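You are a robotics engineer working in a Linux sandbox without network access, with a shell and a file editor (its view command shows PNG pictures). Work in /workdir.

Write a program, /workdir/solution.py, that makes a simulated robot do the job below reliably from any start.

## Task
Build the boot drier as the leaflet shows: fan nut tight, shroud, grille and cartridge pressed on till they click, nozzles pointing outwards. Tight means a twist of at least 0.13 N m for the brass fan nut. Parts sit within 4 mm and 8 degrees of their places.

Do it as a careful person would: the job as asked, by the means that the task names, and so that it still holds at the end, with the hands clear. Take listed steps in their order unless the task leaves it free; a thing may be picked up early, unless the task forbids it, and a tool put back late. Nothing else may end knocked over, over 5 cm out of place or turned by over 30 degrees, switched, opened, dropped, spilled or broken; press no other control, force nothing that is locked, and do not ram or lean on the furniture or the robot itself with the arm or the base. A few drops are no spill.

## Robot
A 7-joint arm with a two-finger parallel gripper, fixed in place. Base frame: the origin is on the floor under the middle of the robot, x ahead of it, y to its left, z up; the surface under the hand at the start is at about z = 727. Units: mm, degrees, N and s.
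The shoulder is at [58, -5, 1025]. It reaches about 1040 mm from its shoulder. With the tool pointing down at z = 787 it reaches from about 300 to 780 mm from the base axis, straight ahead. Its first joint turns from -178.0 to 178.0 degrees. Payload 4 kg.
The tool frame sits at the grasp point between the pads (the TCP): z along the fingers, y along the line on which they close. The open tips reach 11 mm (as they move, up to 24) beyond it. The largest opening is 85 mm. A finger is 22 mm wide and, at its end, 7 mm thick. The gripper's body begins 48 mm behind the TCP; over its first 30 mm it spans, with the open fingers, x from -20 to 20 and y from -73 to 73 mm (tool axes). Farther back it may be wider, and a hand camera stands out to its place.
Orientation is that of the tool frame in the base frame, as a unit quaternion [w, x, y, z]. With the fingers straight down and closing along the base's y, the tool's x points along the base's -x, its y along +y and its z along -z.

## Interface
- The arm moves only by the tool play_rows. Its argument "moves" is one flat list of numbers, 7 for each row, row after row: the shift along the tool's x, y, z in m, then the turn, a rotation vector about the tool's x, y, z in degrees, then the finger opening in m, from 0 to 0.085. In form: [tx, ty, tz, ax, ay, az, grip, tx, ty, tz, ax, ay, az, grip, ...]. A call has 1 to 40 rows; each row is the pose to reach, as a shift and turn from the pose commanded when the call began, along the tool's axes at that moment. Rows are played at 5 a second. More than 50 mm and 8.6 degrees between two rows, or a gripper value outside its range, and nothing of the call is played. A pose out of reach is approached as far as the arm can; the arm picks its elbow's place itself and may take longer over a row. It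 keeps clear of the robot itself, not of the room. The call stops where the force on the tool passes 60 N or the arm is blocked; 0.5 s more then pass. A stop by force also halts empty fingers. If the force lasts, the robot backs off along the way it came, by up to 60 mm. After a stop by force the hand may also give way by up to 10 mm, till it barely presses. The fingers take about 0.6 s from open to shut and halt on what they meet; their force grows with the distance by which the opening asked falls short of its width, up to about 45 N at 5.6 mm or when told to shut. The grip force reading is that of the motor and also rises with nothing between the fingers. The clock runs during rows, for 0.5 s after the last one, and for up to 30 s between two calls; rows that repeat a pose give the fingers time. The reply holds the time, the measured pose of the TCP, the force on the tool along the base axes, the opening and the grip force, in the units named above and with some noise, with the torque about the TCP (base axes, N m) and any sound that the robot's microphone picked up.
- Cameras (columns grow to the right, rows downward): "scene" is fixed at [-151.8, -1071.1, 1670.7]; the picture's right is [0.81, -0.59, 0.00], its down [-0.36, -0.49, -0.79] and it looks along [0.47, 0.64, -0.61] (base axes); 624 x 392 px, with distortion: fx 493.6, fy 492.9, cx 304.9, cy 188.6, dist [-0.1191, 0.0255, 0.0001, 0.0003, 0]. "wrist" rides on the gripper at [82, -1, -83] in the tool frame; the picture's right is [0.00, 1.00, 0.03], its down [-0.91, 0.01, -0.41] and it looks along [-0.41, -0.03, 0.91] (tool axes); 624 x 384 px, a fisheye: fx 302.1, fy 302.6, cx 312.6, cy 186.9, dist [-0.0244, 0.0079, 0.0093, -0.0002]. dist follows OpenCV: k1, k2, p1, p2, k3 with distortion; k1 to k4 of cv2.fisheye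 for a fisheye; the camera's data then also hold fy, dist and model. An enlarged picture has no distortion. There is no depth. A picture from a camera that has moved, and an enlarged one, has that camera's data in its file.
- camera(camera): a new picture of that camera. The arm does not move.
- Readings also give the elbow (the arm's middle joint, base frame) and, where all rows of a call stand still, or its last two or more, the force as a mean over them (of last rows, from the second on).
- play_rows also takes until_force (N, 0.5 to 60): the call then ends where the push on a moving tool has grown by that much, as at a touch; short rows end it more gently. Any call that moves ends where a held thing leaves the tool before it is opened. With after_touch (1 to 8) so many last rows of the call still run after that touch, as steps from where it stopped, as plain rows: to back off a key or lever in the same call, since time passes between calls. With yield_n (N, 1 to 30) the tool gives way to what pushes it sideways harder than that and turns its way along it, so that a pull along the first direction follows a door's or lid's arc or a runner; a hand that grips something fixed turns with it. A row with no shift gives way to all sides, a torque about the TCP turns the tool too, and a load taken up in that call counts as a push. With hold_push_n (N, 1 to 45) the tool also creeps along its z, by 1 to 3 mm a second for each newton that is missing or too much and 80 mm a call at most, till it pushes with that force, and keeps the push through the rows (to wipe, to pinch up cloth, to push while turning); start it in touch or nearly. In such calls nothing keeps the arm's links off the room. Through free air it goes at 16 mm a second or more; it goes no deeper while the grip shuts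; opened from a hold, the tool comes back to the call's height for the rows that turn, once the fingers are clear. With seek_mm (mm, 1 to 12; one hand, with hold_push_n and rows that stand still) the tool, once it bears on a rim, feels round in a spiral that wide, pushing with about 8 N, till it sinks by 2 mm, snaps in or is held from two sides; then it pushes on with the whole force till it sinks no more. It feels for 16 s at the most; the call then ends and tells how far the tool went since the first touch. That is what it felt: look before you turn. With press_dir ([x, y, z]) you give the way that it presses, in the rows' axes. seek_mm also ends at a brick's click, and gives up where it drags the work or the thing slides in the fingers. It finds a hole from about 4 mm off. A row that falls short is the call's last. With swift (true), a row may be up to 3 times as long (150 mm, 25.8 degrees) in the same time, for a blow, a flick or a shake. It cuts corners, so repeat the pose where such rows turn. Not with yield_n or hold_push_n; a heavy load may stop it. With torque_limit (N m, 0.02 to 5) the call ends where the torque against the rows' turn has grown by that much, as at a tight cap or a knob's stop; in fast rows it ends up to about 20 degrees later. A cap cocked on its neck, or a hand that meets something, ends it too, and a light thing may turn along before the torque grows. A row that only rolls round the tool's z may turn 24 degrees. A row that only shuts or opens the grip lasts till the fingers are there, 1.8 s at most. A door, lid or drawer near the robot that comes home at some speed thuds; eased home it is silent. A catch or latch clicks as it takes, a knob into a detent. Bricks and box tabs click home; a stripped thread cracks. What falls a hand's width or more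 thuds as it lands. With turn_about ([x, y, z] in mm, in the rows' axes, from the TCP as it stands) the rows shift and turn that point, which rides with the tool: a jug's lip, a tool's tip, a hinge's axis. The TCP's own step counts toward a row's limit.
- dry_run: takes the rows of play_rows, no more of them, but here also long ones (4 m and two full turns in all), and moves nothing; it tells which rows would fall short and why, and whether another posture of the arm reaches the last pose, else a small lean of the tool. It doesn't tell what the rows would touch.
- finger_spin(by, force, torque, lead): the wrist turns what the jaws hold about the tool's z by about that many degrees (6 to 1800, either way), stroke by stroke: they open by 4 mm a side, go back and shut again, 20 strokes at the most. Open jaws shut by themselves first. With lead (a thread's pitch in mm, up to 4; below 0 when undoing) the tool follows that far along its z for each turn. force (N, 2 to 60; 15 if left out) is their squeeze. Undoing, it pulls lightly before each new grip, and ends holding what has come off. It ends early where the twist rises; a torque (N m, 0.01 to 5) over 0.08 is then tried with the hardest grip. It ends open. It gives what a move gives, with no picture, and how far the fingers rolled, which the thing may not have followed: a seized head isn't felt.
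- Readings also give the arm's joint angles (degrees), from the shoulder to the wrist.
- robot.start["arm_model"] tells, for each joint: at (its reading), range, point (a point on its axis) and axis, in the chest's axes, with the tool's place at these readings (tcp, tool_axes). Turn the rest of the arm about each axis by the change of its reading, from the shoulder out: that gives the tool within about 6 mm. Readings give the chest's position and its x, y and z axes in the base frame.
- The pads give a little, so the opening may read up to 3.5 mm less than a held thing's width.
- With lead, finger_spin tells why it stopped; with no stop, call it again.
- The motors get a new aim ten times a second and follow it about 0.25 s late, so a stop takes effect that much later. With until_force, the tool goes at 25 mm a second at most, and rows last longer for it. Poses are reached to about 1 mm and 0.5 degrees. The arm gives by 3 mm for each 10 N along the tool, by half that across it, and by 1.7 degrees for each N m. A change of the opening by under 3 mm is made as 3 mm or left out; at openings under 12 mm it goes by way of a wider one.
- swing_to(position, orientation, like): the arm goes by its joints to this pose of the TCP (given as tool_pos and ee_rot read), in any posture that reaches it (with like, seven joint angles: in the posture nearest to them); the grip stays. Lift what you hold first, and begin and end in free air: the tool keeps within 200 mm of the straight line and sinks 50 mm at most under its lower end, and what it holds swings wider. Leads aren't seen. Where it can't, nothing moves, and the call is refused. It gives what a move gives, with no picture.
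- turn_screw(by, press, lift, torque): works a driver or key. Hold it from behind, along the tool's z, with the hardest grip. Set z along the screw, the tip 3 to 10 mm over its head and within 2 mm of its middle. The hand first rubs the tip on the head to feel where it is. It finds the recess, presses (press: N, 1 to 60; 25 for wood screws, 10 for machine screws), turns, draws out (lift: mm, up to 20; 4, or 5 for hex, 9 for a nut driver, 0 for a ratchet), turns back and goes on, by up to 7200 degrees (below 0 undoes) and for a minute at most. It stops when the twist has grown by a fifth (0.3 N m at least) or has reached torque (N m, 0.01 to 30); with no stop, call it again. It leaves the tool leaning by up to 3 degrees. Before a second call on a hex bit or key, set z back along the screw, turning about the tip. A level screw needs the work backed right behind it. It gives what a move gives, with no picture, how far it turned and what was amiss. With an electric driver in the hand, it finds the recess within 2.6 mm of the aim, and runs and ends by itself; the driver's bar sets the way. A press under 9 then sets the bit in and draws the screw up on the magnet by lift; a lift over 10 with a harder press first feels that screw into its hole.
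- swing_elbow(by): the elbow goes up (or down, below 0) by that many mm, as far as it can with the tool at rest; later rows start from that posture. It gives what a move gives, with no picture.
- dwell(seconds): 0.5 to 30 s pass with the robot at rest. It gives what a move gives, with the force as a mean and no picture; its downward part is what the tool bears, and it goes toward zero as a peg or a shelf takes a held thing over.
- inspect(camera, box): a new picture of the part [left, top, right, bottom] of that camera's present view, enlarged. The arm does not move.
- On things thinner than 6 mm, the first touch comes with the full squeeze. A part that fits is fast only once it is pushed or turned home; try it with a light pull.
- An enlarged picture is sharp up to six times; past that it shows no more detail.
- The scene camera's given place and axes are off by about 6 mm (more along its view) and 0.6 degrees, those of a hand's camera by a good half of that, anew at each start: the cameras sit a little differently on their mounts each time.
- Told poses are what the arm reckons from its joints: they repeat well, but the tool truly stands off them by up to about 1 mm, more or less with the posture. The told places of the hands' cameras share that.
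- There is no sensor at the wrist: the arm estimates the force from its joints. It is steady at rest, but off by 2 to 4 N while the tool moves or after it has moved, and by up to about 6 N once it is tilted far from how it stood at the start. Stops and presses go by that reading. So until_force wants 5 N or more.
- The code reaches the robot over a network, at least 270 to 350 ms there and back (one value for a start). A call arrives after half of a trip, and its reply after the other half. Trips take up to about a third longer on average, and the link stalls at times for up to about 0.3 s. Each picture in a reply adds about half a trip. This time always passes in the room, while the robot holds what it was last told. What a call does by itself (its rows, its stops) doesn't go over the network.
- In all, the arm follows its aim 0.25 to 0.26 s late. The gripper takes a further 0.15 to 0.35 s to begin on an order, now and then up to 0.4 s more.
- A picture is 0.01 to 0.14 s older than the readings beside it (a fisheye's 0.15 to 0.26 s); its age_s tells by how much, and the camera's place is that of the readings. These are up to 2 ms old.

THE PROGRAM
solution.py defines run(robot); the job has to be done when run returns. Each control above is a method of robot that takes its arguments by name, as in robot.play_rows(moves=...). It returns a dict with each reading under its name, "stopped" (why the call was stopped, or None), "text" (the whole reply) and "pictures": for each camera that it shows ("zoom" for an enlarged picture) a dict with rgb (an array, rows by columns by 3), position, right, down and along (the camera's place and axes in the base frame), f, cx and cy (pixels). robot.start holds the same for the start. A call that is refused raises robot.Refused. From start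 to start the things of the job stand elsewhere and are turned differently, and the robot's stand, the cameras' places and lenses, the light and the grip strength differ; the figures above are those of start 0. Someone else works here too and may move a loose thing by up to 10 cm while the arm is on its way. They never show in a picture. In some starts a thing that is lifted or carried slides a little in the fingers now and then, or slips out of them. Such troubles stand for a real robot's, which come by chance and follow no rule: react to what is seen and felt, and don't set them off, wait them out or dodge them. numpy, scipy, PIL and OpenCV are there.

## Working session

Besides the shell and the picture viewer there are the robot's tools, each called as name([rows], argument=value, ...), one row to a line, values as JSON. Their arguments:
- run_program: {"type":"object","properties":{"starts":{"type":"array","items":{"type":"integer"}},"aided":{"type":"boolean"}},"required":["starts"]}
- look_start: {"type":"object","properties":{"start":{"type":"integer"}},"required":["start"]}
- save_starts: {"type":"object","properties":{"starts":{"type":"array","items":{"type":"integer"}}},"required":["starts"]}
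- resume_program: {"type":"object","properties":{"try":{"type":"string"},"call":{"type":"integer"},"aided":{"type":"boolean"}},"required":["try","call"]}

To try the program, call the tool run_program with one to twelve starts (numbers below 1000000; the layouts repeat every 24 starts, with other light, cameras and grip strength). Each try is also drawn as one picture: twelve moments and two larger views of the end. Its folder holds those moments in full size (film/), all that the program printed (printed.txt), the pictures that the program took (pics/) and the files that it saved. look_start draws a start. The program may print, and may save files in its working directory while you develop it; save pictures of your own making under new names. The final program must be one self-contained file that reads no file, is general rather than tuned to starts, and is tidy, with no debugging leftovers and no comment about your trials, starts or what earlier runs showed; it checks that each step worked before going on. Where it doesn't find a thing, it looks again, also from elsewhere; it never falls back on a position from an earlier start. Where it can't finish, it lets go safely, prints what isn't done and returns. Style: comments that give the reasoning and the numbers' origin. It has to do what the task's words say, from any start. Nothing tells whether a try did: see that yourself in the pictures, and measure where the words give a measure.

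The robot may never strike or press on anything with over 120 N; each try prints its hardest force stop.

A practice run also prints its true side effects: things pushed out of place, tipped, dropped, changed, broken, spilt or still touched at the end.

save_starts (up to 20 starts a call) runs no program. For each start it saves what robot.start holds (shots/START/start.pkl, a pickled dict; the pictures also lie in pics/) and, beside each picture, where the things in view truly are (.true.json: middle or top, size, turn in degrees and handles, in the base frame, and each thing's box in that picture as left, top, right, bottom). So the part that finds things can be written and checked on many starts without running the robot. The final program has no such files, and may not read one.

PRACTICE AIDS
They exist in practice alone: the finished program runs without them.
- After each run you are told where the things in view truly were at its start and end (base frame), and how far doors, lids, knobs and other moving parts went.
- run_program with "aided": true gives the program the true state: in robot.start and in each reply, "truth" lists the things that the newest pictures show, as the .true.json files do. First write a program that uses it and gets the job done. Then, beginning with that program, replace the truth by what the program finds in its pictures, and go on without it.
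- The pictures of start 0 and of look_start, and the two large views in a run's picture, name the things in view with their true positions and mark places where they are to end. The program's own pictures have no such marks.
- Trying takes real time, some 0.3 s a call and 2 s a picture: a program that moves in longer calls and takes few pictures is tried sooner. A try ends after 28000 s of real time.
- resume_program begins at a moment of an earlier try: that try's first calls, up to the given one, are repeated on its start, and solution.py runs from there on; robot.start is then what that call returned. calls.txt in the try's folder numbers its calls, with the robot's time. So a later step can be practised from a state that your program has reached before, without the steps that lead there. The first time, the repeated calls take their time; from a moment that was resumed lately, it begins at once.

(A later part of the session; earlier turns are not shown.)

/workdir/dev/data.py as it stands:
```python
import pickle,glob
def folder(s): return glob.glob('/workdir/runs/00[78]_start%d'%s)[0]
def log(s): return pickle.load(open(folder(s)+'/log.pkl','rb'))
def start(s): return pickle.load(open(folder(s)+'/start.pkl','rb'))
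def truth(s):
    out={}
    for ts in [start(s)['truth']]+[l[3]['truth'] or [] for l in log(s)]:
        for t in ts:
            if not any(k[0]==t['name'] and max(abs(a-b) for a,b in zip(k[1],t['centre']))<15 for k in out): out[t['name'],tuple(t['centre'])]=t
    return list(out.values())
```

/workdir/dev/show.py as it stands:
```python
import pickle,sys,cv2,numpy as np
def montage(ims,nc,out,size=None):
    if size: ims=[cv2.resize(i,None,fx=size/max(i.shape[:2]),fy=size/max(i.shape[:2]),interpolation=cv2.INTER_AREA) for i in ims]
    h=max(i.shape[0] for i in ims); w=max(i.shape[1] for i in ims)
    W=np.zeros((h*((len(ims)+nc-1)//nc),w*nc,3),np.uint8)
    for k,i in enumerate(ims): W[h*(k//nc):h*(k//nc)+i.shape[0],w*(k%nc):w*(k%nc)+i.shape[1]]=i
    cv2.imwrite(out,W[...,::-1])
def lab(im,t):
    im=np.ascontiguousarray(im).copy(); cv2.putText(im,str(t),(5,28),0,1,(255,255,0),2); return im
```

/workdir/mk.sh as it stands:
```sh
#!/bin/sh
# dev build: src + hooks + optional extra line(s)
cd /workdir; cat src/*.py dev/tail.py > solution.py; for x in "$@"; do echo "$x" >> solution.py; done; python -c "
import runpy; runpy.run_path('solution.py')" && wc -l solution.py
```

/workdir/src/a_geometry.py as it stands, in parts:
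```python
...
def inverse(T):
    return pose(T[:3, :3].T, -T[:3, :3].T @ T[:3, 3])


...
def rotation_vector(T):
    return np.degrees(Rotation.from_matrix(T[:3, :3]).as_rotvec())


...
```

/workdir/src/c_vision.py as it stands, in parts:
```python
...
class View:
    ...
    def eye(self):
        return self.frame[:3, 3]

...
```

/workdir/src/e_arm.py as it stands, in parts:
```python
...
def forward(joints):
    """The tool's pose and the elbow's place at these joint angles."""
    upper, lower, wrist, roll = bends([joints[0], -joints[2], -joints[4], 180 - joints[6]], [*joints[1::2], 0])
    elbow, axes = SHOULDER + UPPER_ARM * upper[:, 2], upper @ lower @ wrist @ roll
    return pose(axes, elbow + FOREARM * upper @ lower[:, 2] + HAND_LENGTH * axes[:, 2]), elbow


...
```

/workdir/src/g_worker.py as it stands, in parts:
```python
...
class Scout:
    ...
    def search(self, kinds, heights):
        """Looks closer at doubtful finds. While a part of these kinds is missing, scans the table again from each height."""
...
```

```bash
cd /workdir/dev; cat > t9.py <<'E'
from lib import *
import re
from scipy.optimize import nnls
def J(q):
    T=forward(q)[0]; cols=[]
    for i in range(7):
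        T2=forward(q+np.eye(7)[i]*.01)[0]; cols.append(np.r_[(T2-T)[:3,3]/1000,np.radians(rotation_vector(T2@inverse(T)))]/np.radians(.01))
    return np.array(cols).T
D=[]
for f in glob.glob('/workdir/runs/02[145]*/moves.txt'):
    M=[]
    for l in open(f):
        if not l[:1].isdigit(): continue
        g=lambda k:np.array(eval(re.search(k+r' (\[.*?\])',l)[1]))
        M.append((l,g('->'),g(' F'),g(' T'),np.array(re.search(r' q \[(.*?)\]',l)[1].split(),float)))
    for i,m in enumerate(M):
        if "'hold_push_n': 45" in m[0]:
            k=i-1
            while 'hold_push' in M[k][0]: k-=1
            if any('seek' in M[j][0] or "_n': 3," in M[j][0] for j in range(k,i)): continue
            a=M[k-1]  # free air before the touch
            if m[2][2]>35: D.append((m[1]-a[1],m[2]-a[2],m[3]-a[3],m[4]))
print(len(D))
A=[];b=[];Z=[]
for d,F,T,q in D:
    j=J(q); tau=j.T@np.r_[F,T]; A.append(np.c_[j[:2]*tau*1000,F[:2]]); b.append(d[:2]); Z.append(np.r_[j[2]*tau*1000,F[2]]/F[2])
A=np.vstack(A); b=np.concatenate(b); Z=np.mean(Z,0)
for G in (np.eye(8),np.array([[1,1,1,1,0,0,0,0],[0,0,0,0,1,1,1,0],[0]*7+[1]]).T,np.array([[1,1,1,1,1,1,1,0],[0]*7+[1]]).T,np.array([[1,1,1,1,1,1,1,0]]).T):
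    c=G@nnls(np.vstack([A,300*Z])@G,np.r_[b,300*.7])[0]; r=A@c-b
    print('stiffness',(1/np.maximum(c,1e-5)).round(1),'rms',r.std().round(2),'of',b.std().round(2),'czz',Z@c)
    out=[]
    for d,F,T,q in D[::5]:
        j=J(q)[:3]; C=j@np.diag(c[:7])@j.T*1000+c[7]*np.eye(3); out.append((C[:,2]/C[2,2])[:2].round(2).tolist())
    print(out)
for d,F,T,q in D[::5]: print(d,F,T,q)
E
OMP_NUM_THREADS=1 python t9.py
```

```text
41
stiffness [ 16415.5   1046.9   1303.9   1207.1 100000.    8847.7 100000.       2.9] rms 0.85 of 1.71 czz 0.6998134041821197
[[0.25, -0.06], [0.3, -0.04], [0.3, -0.03], [0.2, -0.04], [0.2, -0.06], [0.25, -0.05], [0.26, -0.07], [0.21, 0.01], [0.21, -0.04]]
stiffness [  1108.4   1108.4   1108.4   1108.4 100000.  100000.  100000.       2.8] rms 0.94 of 1.71 czz 0.6992637459480785
[[0.26, -0.06], [0.3, -0.04], [0.3, -0.03], [0.21, -0.03], [0.21, -0.05], [0.26, -0.06], [0.27, -0.07], [0.21, 0.0], [0.22, -0.05]]
stiffness [1050.9 1050.9 1050.9 1050.9 1050.9 1050.9 1050.9    3.1] rms 1.33 of 1.71 czz 0.6978826632766532
[[0.27, -0.06], [0.34, -0.04], [0.34, -0.04], [0.21, -0.0], [0.24, -0.01], [0.28, -0.09], [0.29, -0.08], [0.23, -0.05], [0.23, -0.09]]
stiffness [   610.    610.    610.    610.    610.    610.    610. 100000.] rms 4.96 of 1.71 czz 0.6466117412862312
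[[0.47, -0.1], [0.6, -0.08], [0.61, -0.06], [0.34, -0.01], [0.46, -0.01], [0.49, -0.15], [0.48, -0.13], [0.42, -0.09], [0.38, -0.16]]
[  0.    0.4 -10.8] [-16.1   4.9  44.9] [ 0.06  0.56 -0.06] [-12.  54.   1.  57.  -1.  70. -72.]
[  4.2   0.7 -17.1] [-12.    1.9  43.5] [0.01 0.59 0.07] [-8. 44. -0. 81. -1. 48. 12.]
[  3.1   0.2 -17.3] [-10.2   2.4  42.5] [0.07 0.39 0.25] [-8. 43. -1. 83. -2. 46. 13.]
[  0.2  -0.1 -14.3] [-13.3  -0.3  41.1] [0.73 0.02 0.18] [-39.  79.  -3.  55. -71.  87. 134.]
[ -0.4  -0.9 -14.6] [-14.5   0.9  43.5] [0.83 0.31 0.11] [-54.  58.  -3.  91. -69.  66. 146.]
[  0.5  -0.9 -17.4] [-13.    2.2  41.5] [-0.38  0.13  0.15] [  4.  43.   5.  85.  37.  45. -93.]
[  3.8   0.2 -34.8] [-8.   4.9 43.3] [-0.08  0.43 -0.05] [-15.  56.   0.  56.   0.  68.  12.]
[ 0.1 -0.7 -9.2] [-10.2  -0.6  45.2] [-0.52  0.9  -0.07] [20. 49.  0. 68. 31. 75. 63.]
[-0.6  0.  -9. ] [-12.3   3.2  42.1] [-0.32  0.68 -0.09] [  10.   52.    2.   67.   41.   64. -105.]
```

```bash
cd /workdir && ps aux | grep python | head; cat src/e_arm.py; wc src/*.py
```

```text
agent     8897  0.0  0.0   4320  2640 ?        S    21:16   0:00 grep python


# ---------------------------------------------------------------------------
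# The arm and its camera.
# ---------------------------------------------------------------------------

# From the arm's model: shoulder, link lengths and joint ranges. Its small sideways offsets are left out.
SHOULDER = np.array([60.0, 0.0, 1024.8])
UPPER_ARM, FOREARM, HAND_LENGTH = 420.8, 314.4, 309.5
JOINT_LOW = np.array([-175, -126, -175, 2, -175, -117, -175])
JOINT_HIGH = np.array([175, 126, 175, 145, 175, 117, 175])
SWIVELS = np.arange(-60, 61, 15)
BENT = 15  # with a straighter wrist the fifth and seventh joints line up, and the robot can't steer them apart


def bends(about_z, about_y):
    """Rotation matrices for turns about z and then about the new y."""
    a, b = np.broadcast_arrays(np.radians(about_z), np.radians(about_y))
    ca, sa, cb, sb = np.cos(a), np.sin(a), np.cos(b), np.sin(b)
    return np.stack([ca * cb, -sa, ca * sb, sa * cb, ca, sa * sb, -sb, 0 * a, cb], -1).reshape(*a.shape, 3, 3)


def forward(joints):
    """The tool's pose and the elbow's place at these joint angles."""
    upper, lower, wrist, roll = bends([joints[0], -joints[2], -joints[4], 180 - joints[6]], [*joints[1::2], 0])
    elbow, axes = SHOULDER + UPPER_ARM * upper[:, 2], upper @ lower @ wrist @ roll
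    return pose(axes, elbow + FOREARM * upper @ lower[:, 2] + HAND_LENGTH * axes[:, 2]), elbow


def postures(tool, margin=10):
    """Rows of joint angles that reach a pose with the elbow up, each joint that far inside its range."""
    wrist = tool[:3, 3] - HAND_LENGTH * tool[:3, 2] - SHOULDER
    span = np.linalg.norm(wrist)
    if not 240 < span < UPPER_ARM + FOREARM - 1:
        return np.zeros((0, 7))
    along = (span ** 2 + UPPER_ARM ** 2 - FOREARM ** 2) / (2 * span)
    side, swivel = unit(np.cross(UP, wrist)), np.radians(SWIVELS)[:, None]
    elbow = unit(wrist) * along + np.sqrt(UPPER_ARM ** 2 - along ** 2) * (
        np.cos(swivel) * np.cross(unit(wrist), side) + np.sin(swivel) * side)
    ahead = np.where(elbow[:, :2] @ wrist[:2] < 0, -1, 1)
    q1, q2 = np.degrees([np.arctan2(ahead * elbow[:, 1], ahead * elbow[:, 0]), ahead * np.arccos(elbow[:, 2] / UPPER_ARM)])
    upper = bends(q1, q2)
    lower = np.einsum('nij,ni->nj', upper, unit(wrist - elbow))
    q3, q4 = np.degrees([-np.arctan2(lower[:, 1], lower[:, 0]), np.arccos(lower[:, 2])])
    m = (upper @ bends(-q3, q4)).transpose(0, 2, 1) @ tool[:3, :3] * (-1, -1, 1)
    rows = np.vstack([np.c_[q1, q2, q3, q4, np.degrees(np.c_[-np.arctan2(s * m[:, 1, 2], s * m[:, 0, 2]),
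                                                             s * np.arccos(np.clip(m[:, 2, 2], -1, 1)),
                                                             -np.arctan2(s * m[:, 2, 1], -s * m[:, 2, 0])])]
                      for s in (1, -1)])
    return rows[np.all((rows > JOINT_LOW + margin) & (rows < JOINT_HIGH - margin), 1) & (np.abs(rows[:, 5]) > BENT)]


def awkwardness(joints):
    """A cost for an elbow turned aside or back towards the mast, joints near their ends and a wrist bent backwards."""
    room = np.minimum(joints - JOINT_LOW, JOINT_HIGH - joints)
    return (np.abs(joints[..., 2]) / 60 + 2 * ramp(joints[..., 1], 0, -15) + np.sum(ramp(room, 35, 5) ** 2, -1)
            + 0.7 * ramp(joints[..., 5], 2 * BENT, BENT))


def nearest_posture(tool, joints, margin=10):
    rows = postures(tool, margin)
    return rows[np.argmin(np.linalg.norm(rows - joints, axis=1))] if len(rows) else None


def joint_path(start, end, step):
    """Postures on the way from one to another, a step apart at most; the last joint may go twice as far.

    Where the wrist passes through straight, all other joints stand still.
    """
    corners, path = [start, end], []
    if start[5] * end[5] < 0:
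        straight = start + (end - start) * start[5] / (start[5] - end[5])
        corners[1:1] = [straight + BENT * np.sign(corner[5]) * np.eye(7)[5] for corner in corners]
    for a, b in itertools.pairwise(corners):
        path.extend(np.linspace(a, b, 2 + int(np.max(np.abs(b - a) / (1, 1, 1, 1, 1, 1, 2)) / step))[1:])
    return path


class Arm:
    def __init__(self, robot):
        self.robot, self.asked_opening, self.sounds = robot, 85.0, []
        self.read(robot.start)
        self.aim = self.pose
        self.lens = lens = robot.start['pictures']['wrist']
        self.mount = inverse(self.pose) @ pose(np.c_[lens['right'], lens['down'], lens['along']], lens['position'])
        self.mount_error, self.white = np.eye(4), np.ones(3)

    def read(self, reply):
        w, *xyz = reply['ee_rot']
        self.pose = pose(Rotation.from_quat([*xyz, w]).as_matrix(), reply['tool_pos'])
        self.joints, self.opening = np.array(reply['joint angles'], float), reply['opening']
        self.torque, self.at_rest = np.array(reply['ft_torque'], float), False
        if reply.get('heard'):
            self.sounds.append(str(reply['heard']))
        return reply

    def heard_click(self):
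        return any('snap' in sound or 'click' in sound for sound in self.sounds)

    def rest(self, seconds=0.5):
        """Lets the arm settle: a picture is up to 0.26 s older than the pose that comes with it."""
        if not self.at_rest:
            self.read(self.robot.dwell(seconds=seconds))
            self.at_rest = True

    def play(self, poses, **options):
        """Plays poses as rows, which count from the pose that was last commanded: the aim."""
        steps = [inverse(self.aim) @ T for T in poses]
        rows = [[*step[:3, 3] / 1000, *rotation_vector(step), self.asked_opening / 1000] for step in steps]
        reply = self.read(self.robot.play_rows(moves=np.round(rows, 6).ravel().tolist(), **options))
        if reply['stopped']:
            # The aim is left on the rows' line, as far along as the tool got.
            way = poses[-1][:3, 3] - self.aim[:3, 3]
            self.aim = blend(self.aim, poses[-1], np.clip((self.pose - self.aim)[:3, 3] @ way / (way @ way + 1e-9), 0, 1))
        else:
            self.aim = poses[-1]
        return reply

    def line(self, goal, speed=100, **options):
        """Goes straight to a pose at so many mm a second (five rows). Tells what stopped it, if anything."""
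        distance, angle = gap(self.aim, goal)
        count = int(np.clip(np.ceil(max(5 * distance / speed, angle / 6)), 1, 40))
        reply = self.play([blend(self.aim, goal, (i + 1) / count) for i in range(count)], **options)
        # In free air the tool is within about 1 mm of the aim. If not, the robot has shifted the aim by itself.
        if (reply['stopped'] or not options) and np.any(np.greater(gap(self.aim, self.pose), (1.8, 1))):
            self.aim = self.pose
        return reply['stopped']

    def press(self, way, forces, limit=np.inf, seconds=1, wriggle=0, about=UP, **options):
        """Pushes along a direction with each force in turn, till it clicks or the tool has gone beyond a limit.

        Meanwhile it can turn to and fro by `wriggle` degrees about a point, which frees a part that jams.
        It eases off in the end, which also brings the aim back to the tool.
        """
        own_way, angles = (way @ self.aim[:3, :3]).round(4).tolist(), wriggle * np.sin(np.linspace(0, 2 * np.pi, 5 * seconds))
        start = self.pose
        for force in forces:
            if force > 45:  # more than the robot holds by itself; the arm gives 0.7 mm for each N
                self.line(shift(*way * 0.7 * (force - 45)) @ self.aim, 5, until_force=force - 45)
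            else:
                self.play([turn_about(about, angle * way) @ self.aim for angle in angles], hold_push_n=force, press_dir=own_way, **options)
            if self.heard_click() or (self.pose - start)[:3, 3] @ way > limit:
                break
        self.play([self.aim] * 12, hold_push_n=3, press_dir=own_way)  # less would be lost in the reading's error
        self.aim = self.pose

    def relax(self):
        """Brings the aim back to where the tool has been held up, so that it doesn't spring on when it lets go."""
        if gap(self.aim, self.pose)[0] > 1.2:
            self.play([self.pose])

    def jaws(self, opening):
        self.asked_opening = float(np.clip(opening, 0, 85))
        return self.play([self.aim])

    def hop(self, goal, joints):
        """One short swing. Now and then the robot finds no way for one; rows do as well where the wrist is far from its limits."""
        x, y, z, w = Rotation.from_matrix(goal[:3, :3]).as_quat().tolist()
        try:
            reply = self.read(self.robot.swing_to(position=goal[:3, 3].tolist(), orientation=[w, x, y, z], like=joints.tolist()))
        except self.robot.Refused:
            path = np.linspace(self.joints, joints, 41)
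            if path[:, 5].min() < 2 * BENT or np.abs(path[:, 6]).max() > 150:
                raise
            reply = self.play([*(forward(step)[0] for step in path[1:-1]), goal])
        self.aim = self.pose if reply['stopped'] else goal
        return reply

    def swing(self, goal, joints):
        """Goes by the joints, in pieces, so that the robot can't choose a way of its own. Tells what stopped it, if anything."""
        path = [self.joints, *joint_path(self.joints, joints, 50)]
        for before, after in itertools.pairwise(path):
            start, like = self.pose, joints if after is path[-1] else self.joints + after - before
            reply = self.hop(goal if after is path[-1] else forward(like)[0], like)
            if reply['stopped']:
                return reply['stopped']
            if length(reply['wrist_force']) > 12:  # in free air the estimate errs by 10 N at most
                self.line(blend(self.aim, start, 25 / max(gap(self.aim, start)[0], 25)))
                return 'the hand has met something on its way'
        return None

    def picture(self, point, radius):
        """A view of a ball round a point. The fisheye is near enough equiangular for choosing the box."""
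        self.rest()
        p = apply(inverse(self.pose @ self.mount @ self.mount_error), point)
        middle = unit(p[:2]) * np.radians(angle_between(p, UP)) * self.lens['f'] + (self.lens['cx'], self.lens['cy'])
        size = np.array(np.shape(self.lens['rgb'])[1::-1])
        half = np.clip(self.lens['f'] * np.arctan(radius / np.linalg.norm(p)), 40, size[1] / 2)
        middle = np.clip(middle, half, size - half)
        reply = self.robot.inspect(camera='wrist', box=np.r_[middle - half, middle + half].round().astype(int).tolist())
        return View(reply['pictures']['zoom'], self.mount_error, self.white, Thing(hand(round(self.opening)), self.pose))

    def looking(self, eye, point, heading):
        """The tool's pose that puts the camera at `eye` with the point 12 degrees over its axis, clear of the fingers."""
        along = unit(np.subtract(point, eye))
        right = unit(np.cross(along, turn(z=heading)[:3, 0]))
        return pose(np.c_[right, np.cross(along, right), along], eye) @ turn(x=-12) @ inverse(self.mount)
   238   1262  10089 src/a_geometry.py
   140    923   7084 src/b_parts.py
   388   2821  22000 src/c_vision.py
   285   2038  16458 src/d_scene.py
   197   1392  10997 src/e_arm.py
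   435   3500  25793 src/f_planning.py
   170   1101   9411 src/g_worker.py
   383   2155  19560 src/h_job.py
  2236  15192 121392 total
```

```bash
cd /workdir && cat src/h_job.py
```

```text
# ---------------------------------------------------------------------------
# Taking and putting.
# ---------------------------------------------------------------------------

SEEN = 0.3  # the score above which a close view confirms a thing that is expected there
PUSHES = 18, 27, 36, 45, 45  # N, for a second each; a push fit takes up to about 42


class Handler(Scout):
    def __init__(self, robot):
        super().__init__(robot)
        self.puts = 0  # tries to put the load down since it was taken

    def reach(self, goal, stance):
        joints = nearest_posture(goal, stance.joints)
        if joints is None or not self.travel(goal, joints):
            self.scene.failures += [stance.tool] * 2
            raise Trouble('there is no clear way for the arm')

    def come_down(self, stance, thing, point):
        """Brings the open hand to a stance, corrected by a last look at the thing round a point. Gives the correction."""
        arm, scene = self.arm, self.scene
        arm.jaws(stance.opening)
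        self.reach(stance.aside, stance)
        view = arm.picture(point, min(thing.kind.shape.radius, 50) + 30)
        # One view tells little of the height, and a thing that is pushed about keeps its own.
        trust = doubt((4, 4, 0.05), (0.02, 0.02, 0.5) if thing is scene.base else (0.5, 0.5, 5))
        where, score = fit(thing.kind, thing.pose, [view], scene.things(thing), (6, 3, 2), trust, thing.kind.marks)
        change = where @ inverse(thing.pose)
        DBG('pick', view, [Thing(thing.kind, where)], score, apply(change, point) - point, gap(thing.pose, where)[1])
        if score < SEEN or length(apply(change, point) - point) > 5:
            thing.score = min(thing.score, LIKELY)
            self.unsure.append(point)
            raise Trouble(f'the {thing.kind.name} is not where it was seen')
        scene.move(thing, where)
        self.stance = stance
        self.check(arm.line(change @ blend(stance.tool, stance.aside, 0.95)))
        self.check(arm.line(change @ stance.tool, 25, until_force=10))
        return change

    def back_out(self):
        """Leaves the stance: with a load upwards, without one as the open hand came."""
        arm, stance, self.stance = self.arm, self.stance, None
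        if stance:
            arm.relax()
            if not self.load:
                arm.jaws(stance.opening)
            way = (stance.above if self.load else stance.aside)[:3, 3] - stance.tool[:3, 3]
            done = (arm.pose - stance.tool)[:3, 3] @ way / HOVER ** 2
            # A part that sticks must not lift the base with it.
            firm = 10 if self.load and self.scene.on_base(self.load) else 30
            stopped = arm.line(shift(*way * max(1 - done, 0)) @ arm.aim, 25, until_force=firm)
            if self.load and 'force' in str(stopped):
                self.stance = stance
                self.work_home()
                self.let_go()
            self.check(stopped)

    def grasp(self, plan):
        arm, part, width = self.arm, plan.part, plan.hold.width
        held = self.come_down(plan.pick, part, apply(plan.pick.tool, pinch(width))) @ plan.pick.tool
        arm.jaws(0)
        # The pads give, so the opening reads up to 3.5 mm short; and a part that is taken askew may square itself.
        if not 0.8 * width - 3.5 < arm.opening < width + 4:
            raise Trouble(f'the fingers did not get the {part.kind.name}')
        # Closing, the pads centre the part and make up for the hand's own small tilt.
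        held = inverse(arm.pose) @ held
        held = shift(y=-apply(held, pinch(width))[1]) @ turn_about(pinch(width), aligning(held[:3, 1], (0, 1, 0))) @ held
        self.load, self.in_hand, self.width = part, held @ inverse(plan.hold.tool), width
        self.puts = part.tries = 0

    def work_home(self):
        """Pushes the load on along its axis, turning it to and fro as far as its shape lets it."""
        where = self.arm.pose @ self.in_hand
        if where[2, 2] > 0.95 and self.load.kind not in CLICKING:
            self.arm.press(-where[:3, 2], [15], seconds=4, wriggle=12 if self.load.kind.folds == ROUND else 1.5, about=where[:3, 3])

    def let_go(self):
        self.load.pose, self.load = self.arm.pose @ self.in_hand, None
        self.back_out()

    def measure_load(self, view):
        """Corrects the load's pose in the hand. It can have slid in the plane of the pads, or squared itself to them."""
        kind, tool = self.load.kind, self.arm.pose

        def fitted(where, spread):
            where, score = fit(kind, where, [view], (), (5, 3, 1.5, 1), doubt((spread, 1, spread), spread * np.array([0.5, 1, 0.5]), tool[:3, :3]))
            return Thing(kind, where, score)

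        best = fitted(tool @ self.in_hand, 1)
        first = best.score
        if best.score < SURE + 0.1:
            slides = [((x, 0, z), (0, angle, 0)) for x, z, angle in itertools.product(*[range(-10, 11, 5)] * 2, range(-77, 78, 7))]
            slides += [((0, 0, 0), (skew, 0, 0)) for skew in range(-24, 25, 4)]
            starts = [tool @ shift(*way) @ turn_about(pinch(self.width), angles) @ self.in_hand for way, angles in slides]
            starts.sort(key=lambda where: -Match(kind, where, [view], (), 5).score(blur=1.5))
            other = max((fitted(where, 3) for where in starts[:5]), key=lambda thing: thing.score)
            best = other if other.score > best.score + 0.1 else best
        DBG('held', None, None, first, best.score, (inverse(tool) @ best.pose)[:3, 3] - self.in_hand[:3, 3], rotation_vector(inverse(tool) @ best.pose @ inverse(self.in_hand)))
        if best.score < SEEN:
            raise Trouble(f'the {kind.name} is not in the fingers as it should be')
        self.load.pose, self.in_hand = best.pose, inverse(tool) @ best.pose

    def take_aim(self, seat, goal):
        """Measures the load and the seat in one picture, so that the errors of arm and camera cancel. Gives the goal."""
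        arm, scene, support = self.arm, self.scene, seat.support
        view = arm.picture((apply(goal, seat.depth * UP) + self.load.middle) / 2, 85)
        self.measure_load(view)
        others = scene.things(support)
        if seat.depth and len(view.contour(support.kind.marks, support.pose, others)[0]) > 25:
            # From close by so little shows that a wide search could take a wall's one edge for the other.
            for reaches in [(2, 1.5, 1)] if self.stance else [(5, 3, 1.5, 1), (12, 8, 5, 3, 1.5, 1)]:
                where, score = fit(support.kind, support.pose, [view], others, reaches, standing(support), support.kind.marks)
                if score > LIKELY:
                    break
            DBG('seat', view, [self.load, Thing(support.kind, where)], score, apply(where @ inverse(support.pose) @ goal, seat.depth * UP) - apply(goal, seat.depth * UP), rotation_vector(where @ inverse(support.pose)))
            if score > SEEN:
                scene.move(support, where)
            elif not self.stance:  # from close by, the load may well hide too much
                self.puts += 1
                self.unsure.append(scene.base.middle)
                raise Trouble(f'the {support.kind.name} is not where it was seen')
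        return seat.nearest(goal)

    def put(self, seat, stance):
        """Puts the load in a seat, unless it proves to have slid so far that the stance does not suit it any more."""
        arm, scene, part = self.arm, self.scene, self.load

        def tool_at(height):
            return shift(*seat.upward * height) @ goal @ inverse(self.in_hand)

        def short():
            self.check()
            return (part.pose - goal)[:3, 3] @ seat.upward

        self.puts += 1
        self.reach(stance.above, stance)
        goal = self.take_aim(seat, stance.part)
        if np.any(np.greater(gap(tool_at(0), stance.tool), (6, 5))):
            self.puts -= 0.5
            return
        self.stance = stance
        self.check(arm.line(tool_at(HOVER - 3)))
        self.check(arm.line(tool_at(seat.depth + 5), 25, until_force=10))
        goal = self.take_aim(seat, goal)
        self.check(arm.line(tool_at(seat.depth + 3)))
        arm.sounds = []
        arm.line(tool_at(-4), 12, until_force=8)
        if seat.depth and short() > seat.entered:  # it bears on the rim
            arm.press(-seat.upward, [10], seek_mm=3)
        if short() > max(seat.entered, 3):
            raise Trouble(f'the {part.kind.name} did not go in')
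        clicks = seat.depth and part.kind in CLICKING
        if clicks and not arm.heard_click():  # if the hand goes on beyond the seat, the part slides in the fingers
            arm.press(-seat.upward, PUSHES, short() + 3)
        for _ in range(2):
            if seat.depth and short() > 2:
                self.work_home()
        home, part.clicked = short() < 2.5, clicks and arm.heard_click()
        DBG('off', None, None, (inverse(goal) @ part.pose)[:3, 3], arm.sounds)
        self.let_go()
        view = arm.picture(apply(goal, part.kind.shape.middle), 85)
        where, score = fit(part.kind, goal, [view], scene.things(part), (5, 3, 1.5), standing(part))
        DBG('done', view, [Thing(part.kind, where)], score, (inverse(goal) @ where)[:3, 3], rotation_vector(inverse(goal) @ where))
        # A round part that went home has less play in its seat than one picture has error.
        part.pose = goal if home and seat.depth and part.kind.folds == ROUND else where
        if seat.support is scene.mat or not (part.clicked or home and score > LIKELY):
            self.unsure.append(part.middle)


def standing(thing):
    """What is known of a thing that stands on another: its height and, but for the play of a spigot, its tilt."""
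    if thing.kind not in PEGS:
        return doubt((3, 3, 0.05), (0.02, 0.02, 0.5))
    tilt = 2.5 if thing.kind is NOZZLE else 0.8  # the snout weighs a nozzle down to one side
    return doubt((2, 2, 0.05), (tilt, tilt, 2), lever=apply(thing.pose, SPIGOT / 2 * UP) - thing.middle)


# ---------------------------------------------------------------------------
# The job.
# ---------------------------------------------------------------------------

TIGHT = 0.17  # N m: the task's 0.13 and the noise of two readings


class Fitter(Handler):
    def __init__(self, robot):
        super().__init__(robot)
        self.seats, self.home = [], (self.arm.pose, self.arm.joints)

    def persist(self, step, tries=10):
        """Does a step, and after trouble does it again once the hand is out and the place has been looked at."""
        for _ in range(tries):
            try:
                self.back_out()
                return step()
            except (Trouble, self.arm.robot.Refused) as trouble:
                print(f'Trouble: {trouble}')
                if self.stance:
                    self.scene.failures.append(self.stance.tool)
                    self.unsure.append(self.stance.part[:3, 3])
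        raise Trouble('too many tries')

    def review(self):
        """Looks at the places where something has gone wrong."""
        scene = self.scene
        while self.unsure:
            point = np.r_[self.unsure[0][:2], scene.level + (DECK + 30 if scene.over_base(self.unsure[0]) else 20)]
            self.arm.jaws(85)
            if scene.base.distance(point) < 30:
                self.inspect()
            self.study(point, 170)
            self.unsure = [other for other in self.unsure if length((other - point)[:2]) > 40]

    def inspect(self):
        """Measures the base and makes sure that what was built in is still there."""
        scene, views = self.scene, self.measure_base()
        for seat in self.seats:
            part = seat.part
            if part and not part.clicked and len(Match(part.kind, part.pose, views, scene.things(part), 2).points) > 80:
                starts = part.pose, seat.place
                where, score = best_fit(part.kind, starts, views, scene.things(part), (9, 6, 3, 2), standing(part) / 4)
                DBG('built', None, None, part.kind.name, score, (inverse(part.pose) @ where)[:3, 3], gap(part.pose, where)[1])
                if score > LIKELY and part.kind in PEGS:
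                    part.pose = where
                elif score < 0.2:
                    part.built_in, part.score, seat.part = False, LIKELY, None
                    self.unsure.append(part.middle)

    def set_down(self, *seats):
        """Takes the load towards the first of these seats that it can get to, or else to a rest."""
        obstacles, held = Obstacles(self.scene, self.load), Hold(0, inverse(self.in_hand), self.width)
        rests = obstacles.rests(self.load)
        for seat in (*seats, None) if self.puts < 4 else ():
            plan = obstacles.plan(self.load, seat, rests, held=held)
            if plan:
                return self.put(plan.seat, plan.place)
        self.set_down_by_touch(apply(self.scene.mat.pose, obstacles.spots(self.load)[0]))

    def set_down_by_touch(self, spot):
        """Lowers the load over a free spot until it touches, however it may hang in the fingers."""
        arm, part = self.arm, self.load
        above = shift(*spot + (LONG.height + 35) * UP) @ turn(z=bearing(spot) + 180) @ turn(y=180)
        self.travel(above, min(postures(above), key=awkwardness))  # if there is no way, right here will have to do
        above = arm.aim
        arm.line(shift(z=spot[2] + 25 - above[2, 3]) @ above, 25, until_force=6)
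        self.load = None
        self.scene.parts.remove(part)
        self.unsure.append(arm.pose[:3, 3])
        arm.jaws(85)
        self.check(arm.line(above))

    def carry(self, plan):
        DBG('plan', None, None, plan.part.kind.name, plan.cost, plan.hold.width, lean_of(plan.pick.tool), lean_of(plan.place.tool), plan.pick.opening, plan.place.opening, plan.seat.support.kind.name)
        self.grasp(plan)
        self.back_out()
        self.put(plan.seat, plan.place)

    def twist(self, nudge):
        """Tries the nut with the hardest grip. The arm's estimate holds steady at rest, so what it loses on opening was the twist."""
        arm = self.arm
        arm.jaws(0)
        arm.play([nudge @ arm.aim])
        arm.rest(1)
        loaded = arm.torque
        arm.jaws(self.stance.opening)
        arm.rest(1)
        DBG('twist', None, None, (loaded - arm.torque)[2])
        return (loaded - arm.torque)[2]

    def screw_on(self, seat, nut):
        """Turns the nut, stroke by stroke, until it bears the twist. A far nut is only reached by a leaning hand."""
        def turned(angle):
            return turn_about(seat.goals[0][:3, 3], -angle * seat.upward)

        arm, width = self.arm, GRIPS[NUT][0].width
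        stance = Obstacles(self.scene, nut).stroke(seat, width)
        if not stance:
            raise Trouble('the hand has no room to turn the nut')
        start = self.come_down(stance, self.scene.base, nut.middle) @ stance.tool
        arm.sounds = []
        for done in range(0, round(1.5 * THREAD * 360), STROKE):
            arm.jaws(width - 2)  # a light grip, which slips before the thread comes to harm
            stopped = arm.play([turned(angle) @ start for angle in np.linspace(0, STROKE, 13)[1:]], torque_limit=0.3)['stopped']
            if stopped:
                arm.aim = arm.pose
            arm.jaws(stance.opening)
            if (stopped or done > (THREAD - 1) * 360) and any(self.twist(turned(angle)) > TIGHT for angle in (1.2, 2.4)):
                break
            self.check(arm.line(start))
        else:
            nut.tries += 1
            raise Trouble('the fan nut does not come tight')
        DBG('tight', None, None, done, arm.sounds)
        self.back_out()
        nut.pose = shift(*-THREAD * seat.upward) @ seat.goals[0]

    def press_home(self, seat, part):
        """Pushes on a part's top with the finger tips, harder than a grip on its sides can."""
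        arm, opening, obstacles = self.arm, CLICKING[part.kind], Obstacles(self.scene, part)
        for lean in (0, 8, 16, 24):
            # A leaning tip touches with its corner, so that is brought over the middle.
            hold = shift(z=part.kind.height + seat.depth + 3) @ turn(y=180 + lean) @ shift(min(lean, 10), 0, -finger_reach(opening))
            stance = obstacles.best_stance(part.kind, seat.goals, Hold(0, hold, opening), seat.upward)
            if stance:
                break
        else:
            raise Trouble(f'the hand has no room to press the {part.kind.name}')
        tool = self.come_down(stance._replace(opening=opening), self.scene.base, part.middle) @ stance.tool
        arm.sounds = []
        arm.line(shift(*-(seat.depth + 8) * seat.upward) @ tool, 12, until_force=8)
        arm.press(-seat.upward, (*PUSHES, 53))
        short = (arm.pose - tool)[:3, 3] @ seat.upward + seat.depth + 3
        DBG('pressed', None, None, short, arm.sounds)
        if not arm.heard_click() and abs(short) > 2:
            part.tries += 1
            raise Trouble(f'the {part.kind.name} does not click home')
        self.back_out()

    def fill_seat(self):
        """Fills the first empty seat, by as many moves as it takes to turn or free a part for it."""
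        scene = self.scene
        for _ in range(12):
            if not self.load:
                self.review()
            seat = self.empty_seats()[0]
            if self.load:
                self.set_down(*[seat] * (seat.kind is self.load.kind and self.puts < 2))
                continue
            # What won't come home at the second try is taken out and put in afresh.
            part = next((part for part in scene.loose(seat.kind) if seat.holds(part.pose) and part.tries < 2), None)
            if part:
                if part.kind is NUT:
                    self.screw_on(seat, part)
                elif part.kind in CLICKING and not part.clicked:
                    self.press_home(seat, part)
                    part.pose = seat.nearest(part.pose)
                return seat.fill(part)
            plan = next_move(scene, self.empty_seats())
            if not plan:
                for part in scene.loose(seat.kind):
                    part.score = min(part.score, LIKELY)
                self.arm.jaws(85)
                self.search([seat.kind], (np.random.uniform(380, 520),))
                plan = next_move(scene, self.empty_seats())
            if not plan:
                raise Trouble(f'no {seat.kind.name} was found that the hand can take')
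            self.carry(plan)
        raise Trouble('the moves lead nowhere')

    def empty_seats(self):
        return [seat for seat in self.seats if not seat.part]

    def build(self):
        self.persist(self.survey, 3)
        self.unsure = []
        self.seats = leaflet(self.scene.base)
        for _ in range(2 * len(self.seats)):
            self.persist(self.fill_seat)
            if not self.empty_seats():
                self.arm.jaws(85)
                self.persist(self.inspect, 2)
            if not self.empty_seats():
                break

    def withdraw(self):
        for _ in range(6):
            if self.load:
                self.set_down()
        self.travel(*self.home)


def run(robot):
    fitter = Fitter(robot)
    for stage in (fitter.build, lambda: fitter.persist(fitter.withdraw, 5)):
        try:
            stage()
        except Trouble as trouble:
            print(f'Giving up: {trouble}')
    left = [seat.kind.name for seat in fitter.empty_seats()] if fitter.seats else ['everything']
    print(f'Not fitted: {", ".join(left)}.' if left else 'The boot drier is built.')
```

```bash
cd /workdir && wc dev/surv_*.out; diff <(cut -c1-220 dev/surv_new.out) <(cut -c1-220 dev/surv_old.out) | head -60; cat dev/res.py; cat dev/tail.py; cat dev/car.py
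```

```text
  18   87  664 dev/surv_new.out
  18   90  676 dev/surv_old.out
  36  177 1340 total
1c1
< 021_start100 28s cartridge 0.49
---
> 021_start100 26s cartridge 0.49
3,5c3,5
< 021_start102 29s cartridge 0.39
< 021_start103 28s cartridge 0.49
< 021_start104 25s cartridge 0.47
---
> 021_start102 27s cartridge 0.39
> 021_start103 27s cartridge 0.48
> 021_start104 35s fan nut 0.54 nozzle 0.54 cartridge 0.46
8c8
< 021_start97 29s cartridge 0.53
---
> 021_start97 26s cartridge 0.53
10,11c10,11
< 024_start108 40s cartridge 0.43 -nozzle +nozzle 0.38
< 024_start110 38s cartridge 0.48 fan nut 0.43 -nozzle
---
> 024_start108 37s cartridge 0.43 -nozzle +nozzle 0.38
> 024_start110 35s cartridge 0.48 fan nut 0.42 -nozzle
13,18c13,18
< 024_start112 41s -nozzle cartridge 0.52 +nozzle 0.38
< 024_start113 42s cartridge 0.44 -grille
< 024_start114 40s cartridge 0.47 -grille
< 024_start116 31s cartridge 0.44 fan rotor 0.52
< 024_start117 25s cartridge 0.50
< 024_start119 27s -cartridge
---
> 024_start112 29s cartridge 0.52
> 024_start113 41s cartridge 0.44 -grille
> 024_start114 47s cartridge 0.47 -grille -nozzle
> 024_start116 30s cartridge 0.44 fan rotor 0.52
> 024_start117 24s cartridge 0.50
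> 024_start119 23s -cartridge
# usage: res.py RUN CALL NSEATS  -> solution.py for resume_program
import sys,pickle,zlib,base64,subprocess,numpy as np
run,call,n=sys.argv[1:4]
z=pickle.load(open('/workdir/runs/%s/state%s.pkl'%(run,call),'rb')); z['lens']=dict(z['lens']); z['lens']['rgb']=np.zeros(np.shape(z['lens']['rgb']),np.uint8); z['strangers']=np.clip(z['strangers'],-100,100).round().astype(np.int8)
subprocess.run(['/workdir/mk.sh'])
open('/workdir/solution.py','a').write('''
import zlib, base64
_Z = pickle.loads(zlib.decompress(base64.b64decode(%r)))
_a0 = Arm.__init__
def _a1(self, robot):
    robot.start = dict(robot.start, pictures=dict(wrist=_Z['lens'])); _a0(self, robot)
    self.mount, self.mount_error, self.white, self.asked_opening = _Z['mount'], _Z['err'], _Z['white'], round(min(self.opening, 85))
Arm.__init__ = _a1
def _survey(self):
    K = {k.name: k for k in (MAT, BASE, *PARTS)}; T = [Thing(K[n], p, s) for n, p, s, b in _Z['things']]
    for t, x in zip(T, _Z['things']): t.built_in = x[3]; t.clicked = x[3] and t.kind in CLICKING
    sc = self.scene = Scene(*T[:2]); sc.parts = T[2:]; sc.strangers = _Z['strangers'].astype(float)
    q = np.array([-26.2, 19.8, -56.9, 80.0, 16.5, 89.0, 150.7]); self.home = forward(q)[0], q
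Scout.survey = _survey
_l0 = leaflet
def leaflet(base):
    seats = _l0(base)
    for s in seats:
        if s.support is None: break
        s.part = next((p for p in _S['fitter'].scene.parts if p.kind is s.kind and p.built_in and gap(p.pose, s.goals[0])[0] < 10), None)
    return seats[:%s]
'''%(base64.b64encode(zlib.compress(pickle.dumps(z))),n))


# ======== development hooks (not in the final program) ========
import sys, pickle, time, contextlib, traceback
np.set_printoptions(precision=2, suppress=True, linewidth=200)
_S = dict(n=0, calls=0, t0=time.time(), clock=0, views=[], fitter=None)
def _draw(v, things):
    im = v.rgb.copy()
    for t in things:
        p, _ = v.contour(t.kind.shape, t.pose, [o for o in things if o is not t])
        for u in v.project(p): cv2.circle(im, tuple(np.round(u * 8).astype(int).tolist()), 7, (255, 0, 0) if t.kind.colour != 'orange' else (0, 0, 255), -1, cv2.LINE_AA, 3)
    return im
def DBG(tag, view, things, *a):
    if view is not None:
        _S['n'] += 1; tag = '%03d_%s' % (_S['n'], tag); cv2.imwrite('d%s.jpg' % tag, _draw(view, things)[..., ::-1]); tag += ' v%d' % (len(_S['views']) - 1)
    if tag in ('plan', 'noplan', 'pull'):
        sc = _S['fitter'].scene; a0 = _S['fitter'].arm
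        pickle.dump(dict(things=[(t.kind.name, t.pose, t.score, t.built_in) for t in sc.things()], strangers=sc.strangers.astype(np.float16), err=a0.mount_error, white=a0.white, lens=a0.lens, mount=a0.mount), open('state%d.pkl' % _S['calls'], 'wb'))
    print('#%d %.0fs/%.0f' % (_S['calls'], _S['clock'], time.time() - _S['t0']), tag, *[round(float(x), 2) if isinstance(x, (float, np.floating)) else x for x in a], flush=True)
class _Spy:
    def __init__(s, r): s.r = r; s.start = r.start; s.Refused = r.Refused; s.f = open('moves.txt', 'w')
    def __getattr__(s, name):
        def call(**k):
            try: r = getattr(s.r, name)(**k)
            except s.Refused as e: print('REFUSED', name, e, np.round(k.get('like', 0)), _S['fitter'].arm.joints, flush=True); raise
            _S['calls'] += 1; _S['clock'] = r.get('clock', _S['clock']); m = k.pop('moves', None)
            if name not in ('inspect', 'camera'):
                std = ('clock', 'tool_pos', 'ee_rot', 'wrist_force', 'ft_torque', 'opening', 'finger_force', 'joint angles', 'elbow', 'chest position', 'chest axes', 'text', 'pictures', 'truth', 'mean force')
                print(_S['calls'], _S['clock'], name, k if name != 'swing_to' else '', '%d %s' % (len(m) // 7, np.array(m[-7:]) * [1e3, 1e3, 1e3, 1, 1, 1, 1e3]) if m else '', '->', r['tool_pos'], 'F', r['wrist_force'], 'T', r['ft_torque'], r['opening'], 'q', np.round(r['joint angles']), {a: str(b).replace('the force on the tool changed by as much as was asked; the commanded pose now lies on the row\'s line, as far along as the tool got', 'FORCE') for a, b in r.items() if a not in std and b and not a.startswith(('joints allow', 'stopped in'))}, file=s.f, flush=True)
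            return r
        return call
_p0 = Arm.picture
def _p1(self, *a):
    v = _p0(self, *a); f = _S['fitter']
    _S['views'].append(0)
    with open('views.pkl', 'ab') as out: pickle.dump(dict(jpg=cv2.imencode('.png', v.rgb)[1], told=v.told, frame=v.frame, f=v.f, centre=v.centre, white=v.white, tool=self.pose, opening=self.opening, call=_S['calls'],
                            things=[(t.kind.name, t.pose, t.score, t.built_in) for t in f.scene.things()] if f.scene else [], load=f.load and (f.scene.things().index(f.load), f.in_hand)), out)
    return v
Arm.picture = _p1
_i0 = Scout.__init__
def _i1(self, robot): _i0(self, robot); _S['fitter'] = self
Scout.__init__ = _i1
_u0 = Scene.update
def _u1(self, views, *a):
    _u0(self, views, *a); DBG('update', None, None, len(views), 'base %.2f mat %.2f' % (self.base.score, self.mat.score), ' '.join('%s %.2f' % (p.kind.name.replace('fan ', '')[:3], p.score) for p in self.parts if not p.built_in and p.score < .65), 'MISSING', [k.name for k in PARTS if self.missing(k)])
Scene.update = _u1
_n0 = next_move
def next_move(scene, seats):
    plan = _n0(scene, seats)
    if not plan: DBG('noplan', None, None, seats[0].kind.name)
    return plan
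_run = run
def run(robot):
    with contextlib.redirect_stdout(open('out.txt', 'w')):
        try: _run(_Spy(robot))
        except Exception: print('CRASH', traceback.format_exc())
        finally: DBG('end', None, None, __import__('resource').getrusage(0).ru_maxrss // 1024, 'MB')
import sys,glob,re
kind=sys.argv[2]
for d in sorted(glob.glob('/workdir/runs/%s*'%sys.argv[1])):
    L=open(d+'/out.txt').read().splitlines(); plans=[(int(l.split()[0][1:]),l) for l in L if re.match(r'#\d+ \S+ plan',l)]
    M=[l for l in open(d+'/moves.txt').read().splitlines() if l[:1].isdigit()]
    for (a,l),(b,_) in zip(plans,plans[1:]+[(10**6,'')]):
        if 'plan '+kind in l and l.endswith('base'):
            out=''; z0=None
            for i,m in enumerate(M):
                n=int(m.split()[0])
                if a<n<b and ("'until_force': 8" in m or ('hold_push' in m and "_n': 3," not in m)):
                    z=lambda m:eval(re.search(r'-> (\[.*?\])',m)[1]); F=eval(re.search(r'F (\[.*?\])',m)[1])
                    if 'until' in m: z0=z(M[i-1]); out+=' |%d'%n
                    out+=' %s %.1f(%.1f) F%.0f%s'%('T' if 'until' in m else 'S' if 'seek' in m else 'P',z0[2]-z(m)[2],((z0[0]-z(m)[0])**2+(z0[1]-z(m)[1])**2)**.5,F[2],' snap' if 'snap' in m else '')
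            print(d.split('/')[-1],'lean',l.split()[-4],out)
```

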